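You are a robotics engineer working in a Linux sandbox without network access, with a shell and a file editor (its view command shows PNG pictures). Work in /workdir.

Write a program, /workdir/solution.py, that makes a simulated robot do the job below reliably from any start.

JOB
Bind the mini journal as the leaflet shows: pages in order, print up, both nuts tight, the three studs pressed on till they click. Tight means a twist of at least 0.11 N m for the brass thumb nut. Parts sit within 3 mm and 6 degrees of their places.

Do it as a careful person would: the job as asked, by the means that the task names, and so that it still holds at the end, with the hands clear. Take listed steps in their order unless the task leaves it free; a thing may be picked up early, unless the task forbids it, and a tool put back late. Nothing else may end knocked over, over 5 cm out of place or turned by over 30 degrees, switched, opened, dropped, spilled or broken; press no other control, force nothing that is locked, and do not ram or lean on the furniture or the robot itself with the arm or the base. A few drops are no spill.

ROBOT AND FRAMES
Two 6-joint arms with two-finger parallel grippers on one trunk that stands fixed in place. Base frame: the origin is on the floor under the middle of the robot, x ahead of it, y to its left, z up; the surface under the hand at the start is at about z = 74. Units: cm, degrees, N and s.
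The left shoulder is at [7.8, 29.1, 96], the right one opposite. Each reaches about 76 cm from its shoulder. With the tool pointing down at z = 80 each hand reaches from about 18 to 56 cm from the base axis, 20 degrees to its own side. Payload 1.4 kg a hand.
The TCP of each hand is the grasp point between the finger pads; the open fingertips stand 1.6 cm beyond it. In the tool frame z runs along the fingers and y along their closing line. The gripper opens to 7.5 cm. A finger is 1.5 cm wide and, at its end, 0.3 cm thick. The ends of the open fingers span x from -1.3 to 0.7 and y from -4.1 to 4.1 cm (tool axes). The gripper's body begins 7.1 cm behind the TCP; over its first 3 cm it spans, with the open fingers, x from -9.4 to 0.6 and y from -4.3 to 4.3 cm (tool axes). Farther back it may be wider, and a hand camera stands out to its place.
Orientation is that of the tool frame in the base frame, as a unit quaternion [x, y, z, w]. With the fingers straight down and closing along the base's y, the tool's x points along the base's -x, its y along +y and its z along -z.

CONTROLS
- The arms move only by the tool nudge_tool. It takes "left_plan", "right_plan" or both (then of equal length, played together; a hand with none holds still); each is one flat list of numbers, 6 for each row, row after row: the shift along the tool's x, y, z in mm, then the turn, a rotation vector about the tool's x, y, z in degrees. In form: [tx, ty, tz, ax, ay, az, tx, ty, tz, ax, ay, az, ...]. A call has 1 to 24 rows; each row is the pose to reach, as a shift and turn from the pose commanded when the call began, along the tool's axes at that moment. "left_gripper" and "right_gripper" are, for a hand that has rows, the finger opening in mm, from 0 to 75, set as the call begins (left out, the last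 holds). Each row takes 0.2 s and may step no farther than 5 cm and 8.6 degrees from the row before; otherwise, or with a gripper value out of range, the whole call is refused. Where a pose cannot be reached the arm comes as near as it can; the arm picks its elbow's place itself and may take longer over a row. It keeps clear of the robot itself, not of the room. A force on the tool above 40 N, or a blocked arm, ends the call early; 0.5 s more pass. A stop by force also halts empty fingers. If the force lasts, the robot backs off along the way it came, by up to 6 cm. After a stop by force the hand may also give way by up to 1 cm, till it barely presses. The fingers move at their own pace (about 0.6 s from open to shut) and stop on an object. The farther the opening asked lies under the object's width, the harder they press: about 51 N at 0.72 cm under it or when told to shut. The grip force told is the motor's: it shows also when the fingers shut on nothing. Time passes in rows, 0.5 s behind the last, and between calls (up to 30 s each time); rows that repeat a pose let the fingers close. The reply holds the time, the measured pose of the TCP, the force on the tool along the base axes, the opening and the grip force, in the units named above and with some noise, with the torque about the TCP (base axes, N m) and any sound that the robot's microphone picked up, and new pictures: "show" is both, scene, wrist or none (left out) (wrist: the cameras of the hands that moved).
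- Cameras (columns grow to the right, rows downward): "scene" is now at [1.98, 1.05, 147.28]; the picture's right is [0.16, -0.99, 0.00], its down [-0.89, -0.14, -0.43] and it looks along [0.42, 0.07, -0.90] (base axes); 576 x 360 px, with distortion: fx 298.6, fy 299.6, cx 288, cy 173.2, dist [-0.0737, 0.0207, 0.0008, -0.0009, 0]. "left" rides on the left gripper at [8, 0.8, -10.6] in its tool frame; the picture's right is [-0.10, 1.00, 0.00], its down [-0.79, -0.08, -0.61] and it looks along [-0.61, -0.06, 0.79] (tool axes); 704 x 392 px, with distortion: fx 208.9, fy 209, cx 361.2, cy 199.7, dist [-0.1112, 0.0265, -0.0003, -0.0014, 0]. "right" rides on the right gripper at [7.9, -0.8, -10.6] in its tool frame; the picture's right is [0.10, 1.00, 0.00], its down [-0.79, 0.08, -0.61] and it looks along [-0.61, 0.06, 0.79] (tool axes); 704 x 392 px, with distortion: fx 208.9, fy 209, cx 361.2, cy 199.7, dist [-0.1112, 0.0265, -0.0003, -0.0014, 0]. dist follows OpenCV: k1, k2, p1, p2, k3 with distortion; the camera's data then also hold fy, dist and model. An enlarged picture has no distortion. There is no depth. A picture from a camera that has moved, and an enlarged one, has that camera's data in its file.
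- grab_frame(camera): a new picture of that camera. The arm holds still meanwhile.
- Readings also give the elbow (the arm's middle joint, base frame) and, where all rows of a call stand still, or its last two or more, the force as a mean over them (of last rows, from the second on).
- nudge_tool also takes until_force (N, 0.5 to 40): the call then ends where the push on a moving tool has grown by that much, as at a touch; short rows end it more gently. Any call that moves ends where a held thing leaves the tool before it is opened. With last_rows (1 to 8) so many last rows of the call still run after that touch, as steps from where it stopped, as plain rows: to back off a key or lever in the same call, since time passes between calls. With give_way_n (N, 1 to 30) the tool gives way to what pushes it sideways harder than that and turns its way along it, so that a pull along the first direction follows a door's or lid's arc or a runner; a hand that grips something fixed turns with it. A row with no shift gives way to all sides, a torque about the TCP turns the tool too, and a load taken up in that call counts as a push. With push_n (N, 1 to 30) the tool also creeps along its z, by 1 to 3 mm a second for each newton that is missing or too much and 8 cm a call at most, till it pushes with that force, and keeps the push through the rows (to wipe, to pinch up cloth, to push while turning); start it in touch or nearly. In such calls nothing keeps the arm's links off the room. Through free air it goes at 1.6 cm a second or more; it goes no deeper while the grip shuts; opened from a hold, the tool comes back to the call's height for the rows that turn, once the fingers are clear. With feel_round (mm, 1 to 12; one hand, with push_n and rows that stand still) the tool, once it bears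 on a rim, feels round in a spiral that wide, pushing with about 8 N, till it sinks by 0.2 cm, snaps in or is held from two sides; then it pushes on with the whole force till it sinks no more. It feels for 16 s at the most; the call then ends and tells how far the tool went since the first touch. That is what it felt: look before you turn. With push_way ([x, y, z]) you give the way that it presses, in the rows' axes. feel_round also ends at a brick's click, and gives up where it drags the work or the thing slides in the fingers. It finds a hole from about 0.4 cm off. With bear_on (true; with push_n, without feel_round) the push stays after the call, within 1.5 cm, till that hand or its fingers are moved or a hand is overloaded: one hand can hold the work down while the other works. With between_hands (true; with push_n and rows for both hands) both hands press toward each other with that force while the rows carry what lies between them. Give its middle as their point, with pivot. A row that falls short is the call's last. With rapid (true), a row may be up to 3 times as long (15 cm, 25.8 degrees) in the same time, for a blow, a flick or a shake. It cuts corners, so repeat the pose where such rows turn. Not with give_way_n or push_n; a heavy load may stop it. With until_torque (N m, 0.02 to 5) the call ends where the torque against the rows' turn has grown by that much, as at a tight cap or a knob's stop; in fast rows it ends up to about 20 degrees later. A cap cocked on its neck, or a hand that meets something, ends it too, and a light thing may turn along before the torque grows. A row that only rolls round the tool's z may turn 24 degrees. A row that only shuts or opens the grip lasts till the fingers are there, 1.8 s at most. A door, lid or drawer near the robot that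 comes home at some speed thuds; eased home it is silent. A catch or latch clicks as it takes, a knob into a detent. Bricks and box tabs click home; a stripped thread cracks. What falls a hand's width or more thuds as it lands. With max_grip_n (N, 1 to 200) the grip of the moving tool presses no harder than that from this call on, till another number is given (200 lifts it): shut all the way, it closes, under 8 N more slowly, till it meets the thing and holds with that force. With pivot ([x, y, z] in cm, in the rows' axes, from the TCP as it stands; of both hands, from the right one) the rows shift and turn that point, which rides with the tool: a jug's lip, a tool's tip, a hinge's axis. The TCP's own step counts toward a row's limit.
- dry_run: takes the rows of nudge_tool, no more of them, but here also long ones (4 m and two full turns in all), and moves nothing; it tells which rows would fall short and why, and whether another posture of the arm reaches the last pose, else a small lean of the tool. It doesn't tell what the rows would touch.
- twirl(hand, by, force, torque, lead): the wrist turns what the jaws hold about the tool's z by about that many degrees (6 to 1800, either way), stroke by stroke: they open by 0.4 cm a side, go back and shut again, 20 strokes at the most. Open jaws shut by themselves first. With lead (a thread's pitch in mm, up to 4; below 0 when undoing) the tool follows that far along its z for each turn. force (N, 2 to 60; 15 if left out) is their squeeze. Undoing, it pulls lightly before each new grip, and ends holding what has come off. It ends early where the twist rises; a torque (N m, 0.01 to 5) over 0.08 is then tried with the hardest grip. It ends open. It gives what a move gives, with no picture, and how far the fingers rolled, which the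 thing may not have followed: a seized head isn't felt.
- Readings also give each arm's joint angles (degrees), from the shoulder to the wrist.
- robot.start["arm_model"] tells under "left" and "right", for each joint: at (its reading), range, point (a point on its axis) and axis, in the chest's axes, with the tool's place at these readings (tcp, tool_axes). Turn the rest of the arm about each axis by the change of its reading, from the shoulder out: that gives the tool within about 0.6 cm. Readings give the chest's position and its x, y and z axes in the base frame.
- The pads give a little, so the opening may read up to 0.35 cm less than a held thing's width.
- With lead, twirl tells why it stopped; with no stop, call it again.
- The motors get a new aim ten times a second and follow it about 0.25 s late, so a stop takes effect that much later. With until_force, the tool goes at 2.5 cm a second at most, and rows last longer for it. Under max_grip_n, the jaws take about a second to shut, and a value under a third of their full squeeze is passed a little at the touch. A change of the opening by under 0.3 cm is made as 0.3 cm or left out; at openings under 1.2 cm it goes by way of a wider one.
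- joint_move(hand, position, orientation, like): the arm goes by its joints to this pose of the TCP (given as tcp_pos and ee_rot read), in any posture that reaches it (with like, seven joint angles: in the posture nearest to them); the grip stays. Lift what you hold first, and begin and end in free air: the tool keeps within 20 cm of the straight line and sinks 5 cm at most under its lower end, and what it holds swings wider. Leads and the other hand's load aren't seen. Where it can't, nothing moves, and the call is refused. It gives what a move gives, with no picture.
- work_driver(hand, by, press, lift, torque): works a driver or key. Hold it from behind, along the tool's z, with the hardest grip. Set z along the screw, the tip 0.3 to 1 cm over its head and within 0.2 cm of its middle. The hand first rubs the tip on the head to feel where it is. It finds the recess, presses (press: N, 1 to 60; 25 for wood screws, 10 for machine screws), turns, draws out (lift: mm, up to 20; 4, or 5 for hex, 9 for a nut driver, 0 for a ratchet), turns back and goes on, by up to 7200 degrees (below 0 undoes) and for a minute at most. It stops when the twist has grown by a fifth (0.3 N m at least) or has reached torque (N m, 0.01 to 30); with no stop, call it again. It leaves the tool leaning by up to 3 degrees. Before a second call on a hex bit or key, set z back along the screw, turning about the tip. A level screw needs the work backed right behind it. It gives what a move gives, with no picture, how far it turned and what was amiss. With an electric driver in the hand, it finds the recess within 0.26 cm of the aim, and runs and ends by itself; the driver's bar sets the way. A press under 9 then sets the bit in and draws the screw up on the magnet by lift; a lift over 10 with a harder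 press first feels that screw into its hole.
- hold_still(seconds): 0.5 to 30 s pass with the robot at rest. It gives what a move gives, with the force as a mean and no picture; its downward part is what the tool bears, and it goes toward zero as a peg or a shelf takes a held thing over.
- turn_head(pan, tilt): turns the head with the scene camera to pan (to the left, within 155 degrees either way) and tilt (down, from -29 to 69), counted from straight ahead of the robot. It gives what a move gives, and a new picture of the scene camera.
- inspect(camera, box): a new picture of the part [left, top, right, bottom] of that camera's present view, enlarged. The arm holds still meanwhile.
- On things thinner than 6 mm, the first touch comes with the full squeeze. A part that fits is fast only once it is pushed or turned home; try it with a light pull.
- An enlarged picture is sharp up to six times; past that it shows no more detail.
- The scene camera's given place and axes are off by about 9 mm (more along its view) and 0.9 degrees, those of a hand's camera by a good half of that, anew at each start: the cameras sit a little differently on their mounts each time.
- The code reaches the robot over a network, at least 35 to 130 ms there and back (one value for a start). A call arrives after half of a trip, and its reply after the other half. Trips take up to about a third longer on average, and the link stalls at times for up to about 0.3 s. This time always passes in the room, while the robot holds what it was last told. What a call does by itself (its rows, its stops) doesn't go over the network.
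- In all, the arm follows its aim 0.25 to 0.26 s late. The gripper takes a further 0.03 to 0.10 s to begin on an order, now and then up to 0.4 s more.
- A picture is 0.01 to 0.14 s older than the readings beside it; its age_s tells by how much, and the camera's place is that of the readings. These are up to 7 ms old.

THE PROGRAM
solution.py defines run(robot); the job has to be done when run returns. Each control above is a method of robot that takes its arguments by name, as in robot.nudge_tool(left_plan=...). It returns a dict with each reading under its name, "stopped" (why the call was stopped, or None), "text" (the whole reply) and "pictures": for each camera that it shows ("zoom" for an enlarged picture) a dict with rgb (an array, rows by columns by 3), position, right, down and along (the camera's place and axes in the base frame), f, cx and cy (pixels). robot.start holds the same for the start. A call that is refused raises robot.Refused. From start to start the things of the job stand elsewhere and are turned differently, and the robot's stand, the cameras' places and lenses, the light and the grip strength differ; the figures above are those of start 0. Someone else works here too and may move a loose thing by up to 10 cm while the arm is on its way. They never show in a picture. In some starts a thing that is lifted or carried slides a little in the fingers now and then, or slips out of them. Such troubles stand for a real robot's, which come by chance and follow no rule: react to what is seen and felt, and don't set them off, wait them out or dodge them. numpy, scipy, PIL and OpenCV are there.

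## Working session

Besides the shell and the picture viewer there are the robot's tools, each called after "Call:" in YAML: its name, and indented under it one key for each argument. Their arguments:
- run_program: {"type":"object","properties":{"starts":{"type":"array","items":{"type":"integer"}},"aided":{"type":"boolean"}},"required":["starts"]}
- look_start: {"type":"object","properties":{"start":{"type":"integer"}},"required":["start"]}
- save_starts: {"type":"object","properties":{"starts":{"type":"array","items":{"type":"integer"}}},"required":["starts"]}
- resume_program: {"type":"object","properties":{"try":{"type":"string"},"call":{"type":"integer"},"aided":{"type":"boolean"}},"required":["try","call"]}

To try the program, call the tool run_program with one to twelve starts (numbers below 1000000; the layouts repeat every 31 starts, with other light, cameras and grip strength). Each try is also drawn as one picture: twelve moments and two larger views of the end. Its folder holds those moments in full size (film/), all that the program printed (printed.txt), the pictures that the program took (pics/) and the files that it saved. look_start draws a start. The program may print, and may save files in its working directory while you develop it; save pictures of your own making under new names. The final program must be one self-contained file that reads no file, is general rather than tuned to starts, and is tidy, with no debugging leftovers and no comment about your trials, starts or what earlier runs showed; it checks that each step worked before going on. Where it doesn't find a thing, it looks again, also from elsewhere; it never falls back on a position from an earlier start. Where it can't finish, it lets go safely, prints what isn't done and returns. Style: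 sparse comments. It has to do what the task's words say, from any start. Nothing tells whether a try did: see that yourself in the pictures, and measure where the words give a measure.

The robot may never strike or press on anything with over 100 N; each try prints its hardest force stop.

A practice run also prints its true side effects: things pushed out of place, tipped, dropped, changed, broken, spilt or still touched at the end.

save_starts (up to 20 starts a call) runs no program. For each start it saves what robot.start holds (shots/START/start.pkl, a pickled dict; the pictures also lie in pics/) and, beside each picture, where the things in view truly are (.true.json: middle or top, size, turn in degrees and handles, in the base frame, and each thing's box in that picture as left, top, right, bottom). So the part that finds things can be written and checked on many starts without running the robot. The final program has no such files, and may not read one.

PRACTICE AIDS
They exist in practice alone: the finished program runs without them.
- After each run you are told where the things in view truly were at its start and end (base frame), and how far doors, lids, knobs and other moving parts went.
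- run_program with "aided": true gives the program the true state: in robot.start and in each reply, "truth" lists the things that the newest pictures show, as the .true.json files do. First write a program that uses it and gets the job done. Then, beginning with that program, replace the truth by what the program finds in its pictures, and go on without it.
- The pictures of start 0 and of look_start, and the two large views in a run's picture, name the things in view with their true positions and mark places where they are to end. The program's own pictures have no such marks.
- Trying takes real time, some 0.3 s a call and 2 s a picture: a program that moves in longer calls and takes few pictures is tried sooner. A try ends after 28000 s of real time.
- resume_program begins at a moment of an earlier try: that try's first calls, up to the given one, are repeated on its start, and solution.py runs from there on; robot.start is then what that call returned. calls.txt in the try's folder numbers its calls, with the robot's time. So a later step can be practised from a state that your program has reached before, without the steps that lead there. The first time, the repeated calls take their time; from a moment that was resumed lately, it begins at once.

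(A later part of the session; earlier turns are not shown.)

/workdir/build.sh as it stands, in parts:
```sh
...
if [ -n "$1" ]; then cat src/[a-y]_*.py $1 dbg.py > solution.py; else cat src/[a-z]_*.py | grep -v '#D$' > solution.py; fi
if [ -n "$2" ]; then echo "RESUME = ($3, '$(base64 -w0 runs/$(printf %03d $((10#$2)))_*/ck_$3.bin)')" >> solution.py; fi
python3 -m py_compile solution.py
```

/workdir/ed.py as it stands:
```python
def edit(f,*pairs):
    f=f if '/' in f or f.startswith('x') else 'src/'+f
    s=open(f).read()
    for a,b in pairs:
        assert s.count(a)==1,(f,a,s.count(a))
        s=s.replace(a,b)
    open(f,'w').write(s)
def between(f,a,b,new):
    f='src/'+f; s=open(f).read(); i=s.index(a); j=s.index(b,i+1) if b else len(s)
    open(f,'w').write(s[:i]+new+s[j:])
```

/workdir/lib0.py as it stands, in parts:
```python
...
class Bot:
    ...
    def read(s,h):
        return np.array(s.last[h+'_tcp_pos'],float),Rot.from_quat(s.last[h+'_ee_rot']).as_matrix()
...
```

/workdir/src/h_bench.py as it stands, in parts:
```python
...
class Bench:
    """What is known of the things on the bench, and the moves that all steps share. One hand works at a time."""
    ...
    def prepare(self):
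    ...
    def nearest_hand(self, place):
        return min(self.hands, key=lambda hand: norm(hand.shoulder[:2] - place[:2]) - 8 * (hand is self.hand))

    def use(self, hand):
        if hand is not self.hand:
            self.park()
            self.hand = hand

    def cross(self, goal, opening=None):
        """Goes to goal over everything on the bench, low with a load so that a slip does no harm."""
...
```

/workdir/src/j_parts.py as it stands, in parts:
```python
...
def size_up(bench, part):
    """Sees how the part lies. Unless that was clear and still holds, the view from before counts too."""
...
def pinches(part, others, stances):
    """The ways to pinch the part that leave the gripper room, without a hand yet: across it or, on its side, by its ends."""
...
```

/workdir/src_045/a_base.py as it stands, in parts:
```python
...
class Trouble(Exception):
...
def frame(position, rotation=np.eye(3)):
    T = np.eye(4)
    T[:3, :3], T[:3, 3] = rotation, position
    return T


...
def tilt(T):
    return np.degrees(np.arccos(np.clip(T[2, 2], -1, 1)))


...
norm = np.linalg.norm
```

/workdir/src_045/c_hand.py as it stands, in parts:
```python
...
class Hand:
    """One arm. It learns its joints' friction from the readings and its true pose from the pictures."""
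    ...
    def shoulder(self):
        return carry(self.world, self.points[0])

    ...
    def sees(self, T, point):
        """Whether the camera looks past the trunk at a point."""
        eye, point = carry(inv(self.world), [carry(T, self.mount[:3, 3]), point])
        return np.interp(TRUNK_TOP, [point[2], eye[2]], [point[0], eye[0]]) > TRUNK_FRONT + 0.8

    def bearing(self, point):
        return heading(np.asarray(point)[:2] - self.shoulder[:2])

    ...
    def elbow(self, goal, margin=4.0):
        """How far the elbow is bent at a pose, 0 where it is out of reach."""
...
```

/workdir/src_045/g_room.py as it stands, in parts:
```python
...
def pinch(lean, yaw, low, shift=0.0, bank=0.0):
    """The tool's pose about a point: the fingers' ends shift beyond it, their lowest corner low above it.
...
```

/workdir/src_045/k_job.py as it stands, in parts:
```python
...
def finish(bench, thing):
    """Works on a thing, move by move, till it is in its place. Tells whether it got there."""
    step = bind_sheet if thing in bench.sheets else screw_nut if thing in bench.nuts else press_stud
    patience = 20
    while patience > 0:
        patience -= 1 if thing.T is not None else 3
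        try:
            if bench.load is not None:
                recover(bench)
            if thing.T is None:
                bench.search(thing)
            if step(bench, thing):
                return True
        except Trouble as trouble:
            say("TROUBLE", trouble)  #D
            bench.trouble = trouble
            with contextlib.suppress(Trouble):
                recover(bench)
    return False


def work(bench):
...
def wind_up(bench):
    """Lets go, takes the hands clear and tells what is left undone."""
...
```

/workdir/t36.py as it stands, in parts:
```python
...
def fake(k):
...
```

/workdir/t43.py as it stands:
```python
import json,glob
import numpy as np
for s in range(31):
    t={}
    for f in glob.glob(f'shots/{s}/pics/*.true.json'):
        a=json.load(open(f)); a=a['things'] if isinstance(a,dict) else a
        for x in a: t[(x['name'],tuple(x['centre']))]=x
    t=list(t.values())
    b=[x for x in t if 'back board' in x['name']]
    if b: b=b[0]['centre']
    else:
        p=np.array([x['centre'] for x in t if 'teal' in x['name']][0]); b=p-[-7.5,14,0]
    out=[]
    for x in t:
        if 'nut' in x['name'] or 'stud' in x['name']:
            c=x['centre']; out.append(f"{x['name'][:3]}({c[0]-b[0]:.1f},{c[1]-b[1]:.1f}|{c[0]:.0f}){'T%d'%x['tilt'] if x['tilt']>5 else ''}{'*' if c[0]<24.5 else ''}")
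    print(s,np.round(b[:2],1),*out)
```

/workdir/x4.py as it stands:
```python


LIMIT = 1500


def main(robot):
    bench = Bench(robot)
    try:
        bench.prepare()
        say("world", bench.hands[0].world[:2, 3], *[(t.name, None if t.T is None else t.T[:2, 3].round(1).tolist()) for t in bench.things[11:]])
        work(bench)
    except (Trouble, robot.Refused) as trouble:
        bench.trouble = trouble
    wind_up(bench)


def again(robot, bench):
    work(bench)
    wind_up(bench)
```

```bash
cd /workdir && cat > e8.py <<'E'
exec(open('ed.py').read())
between('j_parts.py','def overlook(','def pinches(','''def lookout(hand, place):
    """The steepest pose that the reach allows for a look at place."""
    for back, lean, swing in itertools.product((0, 3, -3, 6, 9), sorted(range(-35, 50, 5), key=abs), (0, 40, -40, 80, -80)):
        goal = frame(place) @ pinch(lean, hand.bearing(place) + swing, 7, -back)
        if hand.elbow(goal) > 25 and hand.sees(goal, place):
            return goal


def overlook(bench, part):
    place = part.T[:3, 3]
    for hand in sorted(bench.hands, key=lambda hand: hand is not bench.nearest_hand(place)):
        goal = lookout(hand, place)
        if goal is not None:
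            bench.use(hand)
            bench.cross(goal, opening=5)
            return size_up(bench, part)
    part.refuted, part.T = (*part.refuted, place), None
    raise Trouble(f"the {part.name} is out of reach")


''')
E
python3 e8.py && cat > t66.py <<'E'
exec(open('t36.py').read().split("if __name__")[0])
def say(*a): pass
b,o=fake(5)
for x in (18.5,19.5,20.5,22,24,27,31,60,66,70):
    row=[]
    for y in range(-48,50,4):
        p=np.array([x-o[0],y-o[1],74.45]); s='  --  '
        for h in sorted(b.hands,key=lambda h:norm(h.shoulder[:2]-p[:2])):
            g=lookout(h,p)
            if g is not None:
                d=g[:3,2]; lean=(180-tilt(g))*np.sign(d[:2]@(p[:2]-h.shoulder[:2])+1e-9)
                s=f'{h.side[0]}{lean:3.0f}{h.elbow(g)/10:2.0f}'; break
        row.append(s)
    print(x,'|'.join(row),flush=True)
E
timeout 550 python3 t66.py
```

```text
18.5 r-2511|r-2512|r-2014|r-1515|r-2015|r-2014|r-1014|r-2013|r-2012|r-1512|r-1011|r-1010|r -510|l-1010|l-1011|l-1512|l-2012|l-2013|l-1014|l-2014|l-2015|l-1515|l-2014|l-2512|l-2511
19.5 r-1012|r-1512|r -514|r-1015|r-1514|r-1514|r  015|r  014|r-1013|r -512|r  012|r  011|r  010|l  011|l  012|l -512|l-1013|l  014|l  015|l-1514|l-1514|l-1015|l -514|l-1512|l-1012
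20.5 r  013|r  014|r  014|r -515|r -515|r  015|r  015|r  014|r  014|r  013|r  012|r  011|r  010|l  011|l  012|l  013|l  014|l  014|l  015|l  015|l -515|l -515|l  014|l  014|l  013
22 r  013|r  013|r  014|r  014|r  015|r  015|r  014|r  014|r  013|r  013|r  012|r  011|r  010|l  011|l  012|l  013|l  013|l  014|l  014|l  015|l  015|l  014|l  014|l  013|l  013
24 r  012|r  013|r  013|r  014|r  014|r  014|r  014|r  013|r  013|r  012|r  011|r  011|r  010|l  011|l  011|l  012|l  013|l  013|l  014|l  014|l  014|l  014|l  013|l  013|l  012
27 r  012|r  012|r  013|r  013|r  013|r  013|r  013|r  013|r  012|r  012|r  011|r  010|r  0 9|l  010|l  011|l  012|l  012|l  013|l  013|l  013|l  013|l  013|l  013|l  012|l  012
31 r  011|r  011|r  012|r  012|r  012|r  012|r  012|r  012|r  011|r  011|r  010|r  0 9|r  0 8|l  0 9|l  010|l  011|l  011|l  012|l  012|l  012|l  012|l  012|l  012|l  011|l  011
60 r 25 5|r 20 4|r 20 5|r 15 3|r 15 3|r 15 3|r 15 3|r 20 5|r 20 4|r 25 5|r 25 4|r 30 4|r 35 5|l 30 4|l 25 4|l 25 5|l 20 4|l 20 5|l 15 3|l 15 3|l 15 3|l 15 3|l 20 5|l 20 4|l 25 5
66 r 35 4|r 35 5|r 30 3|r 30 4|r 30 4|r 30 4|r 30 4|r 30 3|r 35 5|r 35 4|r 40 5|r 40 3|r 45 4|l 40 3|l 40 5|l 35 4|l 35 5|l 30 3|l 30 4|l 30 4|l 30 4|l 30 4|l 30 3|l 35 5|l 35 4
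70 r 45 4|r 40 3|r 40 4|r 40 4|r 40 5|r 40 5|r 40 4|r 40 4|r 40 3|r 45 4|r 45 3|r 45 5|r 45 3|l 45 5|l 45 3|l 45 4|l 40 3|l 40 4|l 40 4|l 40 5|l 40 5|l 40 4|l 40 4|l 40 3|l 45 4
```

```bash
cd /workdir && sed -i 's/if hand.elbow(goal) > 25 and hand.sees(goal, place):/if 25 < hand.elbow(goal) < 143 and hand.sees(goal, place):/' src/j_parts.py && sed -i 's/for x in (18.5,19.5,20.5,22,24,27,31,60,66,70)/for x in (18,19,20,21,22.5,24)/' t66.py && timeout 550 python3 t66.py; sed -i 's|runs/$(printf %03d $((10#$2)))_\*/ck_$3.bin|runs/$2/ck_$3.bin|' build.sh; cat build.sh; grep CHECKPOINT runs/046_start151/dbg.txt | tail -4;  grep CHECKPOINT runs/046_start129/dbg.txt | tail -4; ./build.sh x4.py 046_start151 621; tail -c 100 solution.py
```

```text
18 r-3010|r-2514|r-2514|r-3013|r-2514|r-2514|r-3013|r-2512|r-2512|r-2011|r-2010|r-20 9|r-30 7|l-20 9|l-2010|l-2011|l-2512|l-2512|l-3013|l-2514|l-2514|l-3013|l-2514|l-2514|l-3010
19 r-2011|r-2012|r-2013|r-2014|r-2014|r-2014|r-1014|r-1513|r-1512|r-1012|r -512|r  011|r  010|l  011|l -512|l-1012|l-1512|l-1513|l-1014|l-2014|l-2014|l-2014|l-2013|l-2012|l-2011
20 r -512|r  014|r -514|r-1514|r-1514|r-1514|r-1014|r -514|r  014|r  013|r  012|r  011|r  010|l  011|l  012|l  013|l  014|l -514|l-1014|l-1514|l-1514|l-1514|l -514|l  014|l -512
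21 r  013|r  013|r  014|r -514|r-1014|r-1014|r -514|r  014|r  013|r  013|r  012|r  011|r  010|l  011|l  012|l  013|l  013|l  014|l -514|l-1014|l-1014|l -514|l  014|l  013|l  013
22.5 r  013|r  013|r  014|r  014|r -514|r -514|r  014|r  014|r  013|r  013|r  012|r  011|r  010|l  011|l  012|l  013|l  013|l  014|l  014|l -514|l -514|l  014|l  014|l  013|l  013
24 r  012|r  013|r  013|r  014|r  014|r  014|r  014|r  013|r  013|r  012|r  011|r  011|r  010|l  011|l  011|l  012|l  013|l  013|l  014|l  014|l  014|l  014|l  013|l  013|l  012
#!/bin/bash
# build.sh [exp.py [RUNNO CALL]]; lines ending in #D are dropped from the final build
cd /workdir
if [ -n "$1" ]; then cat src/[a-y]_*.py $1 dbg.py > solution.py; else cat src/[a-z]_*.py | grep -v '#D$' > solution.py; fi
if [ -n "$2" ]; then echo "RESUME = ($3, '$(base64 -w0 runs/$2/ck_$3.bin)')" >> solution.py; fi
python3 -m py_compile solution.py
[504 794] CHECKPOINT 504
[620 1050] CHECKPOINT 620
[762 1342] CHECKPOINT 762
[829 1430] CHECKPOINT 829
[441 769] CHECKPOINT 441
[603 1089] CHECKPOINT 603
[743 1386] CHECKPOINT 743
[780 1437] CHECKPOINT 780
e.dump({k: dict(v, rgb=None) for k, v in seen.items()}, open("views.pkl", "wb"))
RESUME = (621, '')base64: runs/046_start151/ck_621.bin: No such file or directory
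```

```bash
cd /workdir && ./build.sh x4.py 046_start129 603; tail -c 60 solution.py
```

```text
0tBs+1Mvbw01bH11Nuip8/Lu8yzTUtamPf1eDri19/B297Rv+P1kBE74=')
```

Call:
resume_program:
  try: "046_start129"
  call: 603
  aided: true

```text
start 129: the program ran to its end; ended at 1279 s after 150 calls; force stops 0; side effects: none; picture: runs/047_start129/film.png
truly, at the start (base frame, cm): red page middle [30.0, 26.5, 75.8], turned -90.0 degrees; yellow page middle [45.0, -10.4, 75.8], turned -90.0 degrees; blue page middle [45.0, 35.5, 75.8], turned -90.0 degrees; brown page middle [30.0, -19.5, 75.8], turned -90.0 degrees; pink page middle [45.0, 17.5, 75.8], turned -90.0 degrees; green page middle [30.0, 35.6, 75.8], turned -90.0 degrees; orange page middle [30.0, -10.5, 75.8], turned -90.0 degrees; purple page middle [45.0, 26.6, 75.8], turned -90.0 degrees; teal page middle [30.0, 17.5, 75.8], turned -90.0 degrees; rose-printed cover middle [45.0, -19.5, 76.0], turned -90.0 degrees; dark spine strip middle [45.0, -28.0, 75.8], turned -90.0 degrees; red cover stud middle [48.3, 9.4, 75.3], turned -171.0 degrees; green cover stud middle [24.9, 2.1, 75.3], turned 47.0 degrees; blue cover stud middle [20.2, -29.4, 74.4], turned -115.0 degrees; brass thumb nut middle [51.7, 1.6, 75.6], turned -168.0 degrees; brass thumb nut middle [21.4, -5.5, 74.7], turned 110.0 degrees
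truly, at the end (base frame, cm): red page middle [37.4, 3.5, 78.2], turned -91.0 degrees; yellow page middle [37.5, 3.6, 78.4], turned -91.0 degrees; blue page middle [37.4, 3.5, 78.5], turned -91.0 degrees; brown page middle [37.5, 3.6, 78.8], turned -91.0 degrees; pink page middle [37.5, 3.5, 79.0], turned -91.0 degrees; green page middle [37.5, 3.6, 79.1], turned -91.0 degrees; orange page middle [37.6, 3.5, 79.3], turned -91.0 degrees; purple page middle [37.4, 3.6, 79.5], turned -91.0 degrees; teal page middle [37.5, 3.5, 79.6], turned -91.0 degrees; rose-printed cover middle [37.5, 3.5, 80.0], turned -91.0 degrees; dark spine strip middle [37.5, 5.4, 80.0], turned -91.0 degrees; red cover stud middle [41.1, 2.4, 80.4], turned 57.0 degrees; green cover stud middle [37.5, 2.5, 80.4], turned 66.0 degrees; blue cover stud middle [33.9, 2.6, 80.4], turned 9.0 degrees; brass thumb nut middle [41.1, 5.4, 80.8], turned -8.0 degrees; brass thumb nut middle [33.9, 5.5, 80.8], turned -173.0 degrees
The journal is bound.
```

```bash
cd /workdir; grep -v -E "   line|press" runs/047_start129/dbg.txt | cut -c1-180 | head -40; cat x7.py; python3 t43.py 2>/dev/null | cut -c1-200 | head -34
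```

```text
[603 0] CHECKPOINT 603
[607 1099]    lies [-17.29 -32.84  74.45] tilt 0.0 -33.66 [1.61, 0.77, 0.7] 0.73 True 10 [([20.2, -29.4, 74.4], -115.0, 0)]
[607 1099] == blue stud 2.04 right lean -25 yaw 0 cost 1.21 then -25 0 [-10.27  -6.31] 1.5 1.6 bank 0
[611 1107]    still [ 0.03 -0.01 -0.  ] 0.8 8
[614 1109]    between [ 0.03 -0.04 -0.06] 0.7 0
[614 1109]    settled [-0.08  0.   -0.07 -0.01 -0.21 -0.1 ] 124.5
[617 1111]    watch [-17.23 -32.83  74.4 ] slip [ 0.03  0.02 -0.    0.68 -0.02  0.01] 0.7 5
[621 1118]    watch [-10.31  -6.27  76.26] slip [-0.   -0.   -0.   -0.04 -0.01 -0.01] 0.67 23
[623 1120]    set down [-10.24  -6.42  75.56] 1.01 [-0.01 -0.03 -0.08  0.51 -0.12 -0.22]
[628 1127]    lies [-10.23  -6.45  75.35] tilt 0.01 -41.58 [2.17, 1.2, 1.2] 0.85 True 75 [([27.3, -3.0, 75.3], -4.0, 0)]
[628 1127] == blue stud -0.81 left lean 0 yaw 300 cost 1.19 then None 0 None 1.5 1.6 bank 0
[635 1149]    still [-0.    0.04 -0.  ] 0.92 35
[638 1151]    between [-0.   -0.01  0.  ] 0.87 27
[638 1151]    settled [-0.07 -0.02 -0.02  0.16 -0.35 -0.16] 82.6
[641 1152]    watch [-10.2   -6.4   75.36] slip [-0.03  0.04 -0.    0.04 -0.2  -0.08] 0.52 30
[644 1156]    watch [-3.61 -1.04 82.67] slip [ 0.   -0.    0.    0.05  0.05 -0.  ] 0.65 115
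[645 1156]    pin [-3.58 -0.92 80.14] [0.05 0.1 ] 0.9
[647 1156]    watch [-3.6  -1.04 82.67] slip [ 0.   -0.    0.    0.06  0.05 -0.  ] 0.67 115
[650 1159]    watch [-3.63 -1.   81.17] slip [-0.   -0.    0.    0.06  0.05 -0.  ] 0.63 101
[656 1165]    watch [-3.44 -0.99 81.2 ] slip [-0.    0.   -0.    0.07  0.04 -0.  ] 0.65 97
[660 1168]    watch [-3.55 -0.91 80.51] slip [ 0.   -0.    0.    0.07  0.02 -0.  ] 0.65 86
[660 1168]    dip [ 0.02  0.01 -0.26] 0.56 [-1.1, 0.3, -0.4]
[669 1179]    sits [-0.    0.02 -0.01 -0.05  0.3   0.  ] 0.87 106
[669 1179] DONE blue stud
[669 1179] CHECKPOINT 669
[672 1182]    lies [-12.58  -1.35  75.35] tilt 0.01 57.92 [2.01, 1.2, 1.17] 0.88 True 53 [([24.9, 2.1, 75.3], 47.0, 0)]
[672 1182] == green stud -0.8 left lean 0 yaw 300 cost 1.2 then None 0 None 1.7 1.6 bank 0
[676 1191]    still [-0. -0.  0.] 0.92 27
[679 1193]    between [-0.  0.  0.] 0.87 17
[679 1193]    settled [ 0.06 -0.    0.08  0.14 -0.15  0.18] 102.1
[682 1195]    watch [-12.69  -1.33  75.34] slip [-0.02  0.   -0.    0.29  0.16 -0.14] 0.55 14
[685 1199]    watch [ 0.07 -1.04 82.66] slip [ 0.03 -0.02  0.03  0.01 -0.04  0.  ] 0.67 133
[686 1199]    pin [ 0.03 -0.99 80.14] [0.06 0.03] 0.95
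[688 1199]    watch [ 0.07 -1.04 82.67] slip [-0.   -0.    0.    0.03 -0.03  0.01] 0.7 133
[691 1202]    watch [ 0.25 -1.09 81.1 ] slip [-0.   -0.    0.    0.01 -0.    0.  ] 0.65 120
[697 1207]    watch [ 0.14 -0.89 81.14] slip [ 0.   -0.    0.   -0.01 -0.02 -0.  ] 0.63 122
[701 1210]    watch [ 0.14 -1.1  81.23] slip [ 0.    0.    0.    0.   -0.02  0.  ] 0.62 124
[704 1212]    watch [ 0.   -0.97 80.47] slip [ 0.    0.   -0.    0.01 -0.    0.  ] 0.58 114
[704 1212]    dip [-0.03  0.02 -0.3 ] 0.35 [1.4, -0.9, 0.3]
[712 1221]    sits [-0.03  0.02 -0.01 -0.08  0.23 -0.  ] 0.92 143


def sabotage(bench):
    """Practice only: lets each sheet go once, somewhere along its way."""
    random, dropped = np.random.default_rng(int(1000 * sum(bench.robot.start["left_tcp_pos"]))), set()
    plain = Hand.send

    def send(hand, aims, opening=None, **options):
        thing = bench.load
        if isinstance(thing, Sheet) and thing.name not in dropped and len(aims) > 12:
            dropped.add(thing.name)
            n = len(aims) - 1 - int(abs(random.normal()) * 0.45 * len(aims)) % (len(aims) - 2) * (random.random() > 0.2)
            plain(hand, aims[:n], opening, **options)
            say("SABOTAGE at", (hand.pose @ bench.hold)[:3, 3])
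            plain(hand, [hand.aim] * 3, bench.span + 0.6)
            raise Trouble("let go")
        return plain(hand, aims, opening, **options)
    Hand.send = send


def main(robot):
    bench = Bench(robot)
    sabotage(bench)
    try:
        bench.prepare()
        for thing in bench.sheets:
            mark(bench)
            if not finish(bench, thing):
                break
            bench.done.append(thing)
            say("DONE", thing.name)
    except (Trouble, robot.Refused) as trouble:
        bench.trouble = trouble
    wind_up(bench)


def again(robot, bench):
    work(bench)
    wind_up(bench)
0 [37.5  8.5] red(-15.9,-3.8|22)T82* gre(-12.2,-7.9|25) blu(-14.0,-39.7|24)* bra(-8.6,-8.6|29) bra(16.0,5.4|54)T90
1 [42.5  8.5] red(-11.0,-6.9|32) blu(-15.9,-26.1|27) bra(5.9,-8.1|48) bra(14.2,-0.7|57)
2 [42.5  8.5] red(16.7,6.3|59) gre(-16.2,5.7|26) blu(2.7,-37.9|45) bra(17.0,-15.6|60) bra(16.8,-3.5|59)
3 [37.5 -6.5] red(-16.7,-8.0|21)* blu(3.6,-34.6|41) bra(-12.6,7.0|25) bra(17.4,-23.7|55)
4 [37.5 -6.5] red(-16.4,-1.9|21)* gre(-2.1,-8.2|35) blu(-10.1,-38.9|27) bra(11.5,-1.8|49) bra(2.1,7.4|40)
5 [37.5  3.5] red(10.8,5.9|48) gre(-12.6,-1.4|25) blu(-17.3,-32.9|20)* bra(14.2,-1.9|52) bra(-16.1,-9.0|21)*
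6 [47.5 -1.5] red(17.0,-14.2|64) gre(-9.0,-7.2|38) bra(-13.1,6.9|34) bra(5.0,-8.6|52)
7 [47.5 13.5] red(-7.0,-8.5|40) gre(9.5,-3.1|57) blu(-10.4,-37.4|37) bra(16.7,0.8|64) bra(14.1,6.6|62)
8 [52.5  8.5] red(0.3,-8.1|53) gre(-16.5,0.6|36)T180 blu(-9.1,-36.8|43) bra(-11.5,-6.6|41)
9 [47.5  3.5] red(-16.2,-7.3|31) gre(-8.7,-8.2|39) blu(-12.1,-28.1|35) bra(13.7,-6.3|61) bra(-11.7,6.4|36)
10 [42.5  8.5] red(15.9,-3.2|58)T90 gre(-16.5,-6.2|26) blu(-0.4,-39.1|42) bra(18.0,-15.4|60)T180 bra(-8.5,-8.9|34)
11 [42.5  8.5] red(-10.3,-7.1|32) gre(-16.5,-14.8|26) blu(-4.0,-32.2|38) bra(3.7,-7.6|46) bra(11.7,3.7|54)
12 [47.5 -6.5] red(0.9,-7.5|48) gre(-16.3,-13.8|31) blu(-2.3,-30.8|45) bra(-13.8,-7.9|34)
13 [37.5 -1.5] red(-16.0,-6.8|22)* gre(10.0,1.7|48) blu(-14.3,-32.2|23)* bra(-12.7,6.6|25) bra(17.0,-14.6|54)
14 [42.5 13.5] red(-16.2,-2.8|26) gre(16.3,-11.2|59) bra(17.3,-4.1|60) bra(-12.2,7.5|30)
15 [47.5  8.5] red(10.8,2.1|58) blu(-15.9,-29.1|32) bra(8.9,-7.8|56) bra(1.9,-7.7|49)
16 [42.5 -1.5] red(-16.5,-10.8|26) gre(-4.2,7.3|38) blu(-16.9,-24.5|26) bra(4.2,-8.0|47) bra(14.4,-7.7|57)
17 [42.5  8.5] red(-12.4,6.4|30) gre(-9.6,-4.8|33) bra(16.2,-7.5|59)T90 bra(12.2,-1.0|55)
18 [37.5  8.5] red(-12.9,-6.8|25) gre(-16.3,-14.5|21)* blu(-3.6,-36.6|34) bra(17.0,-2.2|54) bra(5.8,-8.7|43)
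19 [42.5 -6.5] red(-12.3,-1.4|30) gre(-13.8,-5.6|29) blu(13.4,-35.9|56) bra(9.8,-4.3|52) bra(16.7,-19.5|59)
20 [42.5 13.5] red(11.4,1.2|54) gre(-10.4,-8.3|32) blu(-16.5,-22.9|26) bra(0.5,-7.9|43) bra(-10.5,2.7|32)
21 [47.5 13.5] red(-16.2,-16.1|31) gre(10.2,-8.5|58) blu(-13.2,-32.3|34) bra(-13.6,-8.7|34) bra(-1.3,-7.6|46)
22 [37.5  8.5] red(10.9,-3.9|48) gre(-4.6,-7.7|33) blu(2.3,-35.0|40) bra(0.1,-8.0|38) bra(17.4,-0.8|55)
23 [47.5 -1.5] red(11.2,-7.2|59) gre(4.4,-7.5|52) blu(-15.5,-36.4|32)T84 bra(-9.8,2.9|38) bra(-5.6,-7.5|42)
24 [42.5  8.5] red(-12.0,-5.4|30) gre(-16.1,-1.4|26) bra(-14.9,6.8|28)
25 [52.5  8.5] red(-16.2,-16.3|36) gre(-4.4,-7.5|48) blu(-0.8,-35.2|52) bra(16.8,-8.2|69) bra(-16.6,-9.4|36)T90
26 [42.5 13.5] red(-16.3,-13.1|26) gre(-16.6,-2.9|26) bra(9.7,6.2|52) bra(14.8,-3.9|57)
27 [37.5  3.5] red(-3.7,-8.3|34) gre(-16.2,-18.6|21)* blu(-16.1,-32.7|21)* bra(17.0,-20.2|54) bra(16.0,-9.5|54)T90
28 [37.5  8.5] red(-12.4,6.3|25) gre(14.0,-8.2|52) blu(-14.9,-31.9|23)* bra(9.8,0.0|47) bra(-14.5,-1.7|23)*
29 [37.5  3.5] red(5.2,-8.4|43) gre(9.2,7.5|47) blu(-5.1,-30.6|32) bra(14.6,4.8|52) bra(0.2,-7.9|38)
30 [47.5 -6.5] red(14.4,0.6|62) gre(-11.6,-4.9|36) blu(-11.9,-39.7|36)T180 bra(16.0,-10.3|64) bra(-5.8,-7.5|42)
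```

```bash
cd /workdir && cat > e8.py <<'E'
exec(open('ed.py').read())
edit('src/k_job.py',
('''        except Trouble as trouble:
            say("TROUBLE", trouble)  #D
''','''        except (Trouble, ValueError, bench.robot.Refused) as trouble:
            say("TROUBLE", trouble if isinstance(trouble, Trouble) else traceback.format_exc())  #D
'''))
E
python3 e8.py; cat > x8.py <<'E'


LIMIT = 1500


def sabotage(bench):
    """Practice only: lets some things go once, somewhere along their way."""
    random, dropped = np.random.default_rng(int(1000 * sum(bench.robot.start["left_tcp_pos"]))), set()
    plain = Hand.send

    def send(hand, aims, opening=None, **options):
        thing = bench.load
        if thing is not None and thing.name not in dropped and len(aims) > 12:
            dropped.add(thing.name)
            if random.random() < (0.15 if isinstance(thing, Sheet) else 0.25):
                n = int(random.uniform(2, len(aims) - 2))
                plain(hand, aims[:n], opening, **options)
                say("SABOTAGE at", thing.name, (hand.pose @ bench.hold)[:3, 3])
                plain(hand, [hand.aim] * 3, bench.span + 0.6)
                raise Trouble("let go")
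        return plain(hand, aims, opening, **options)
    Hand.send = send


def main(robot):
    bench = Bench(robot)
    sabotage(bench)
    try:
        bench.prepare()
        say("world", bench.hands[0].world[:2, 3], *[(t.name, None if t.T is None else t.T[:2, 3].round(1).tolist()) for t in bench.things[11:]])
        work(bench)
    except (Trouble, robot.Refused) as trouble:
        bench.trouble = trouble
    wind_up(bench)


def again(robot, bench):
    work(bench)
    wind_up(bench)
E
./build.sh x8.py && rm -rf src_048 && cp -r src src_048
```

```text
(no output)
```

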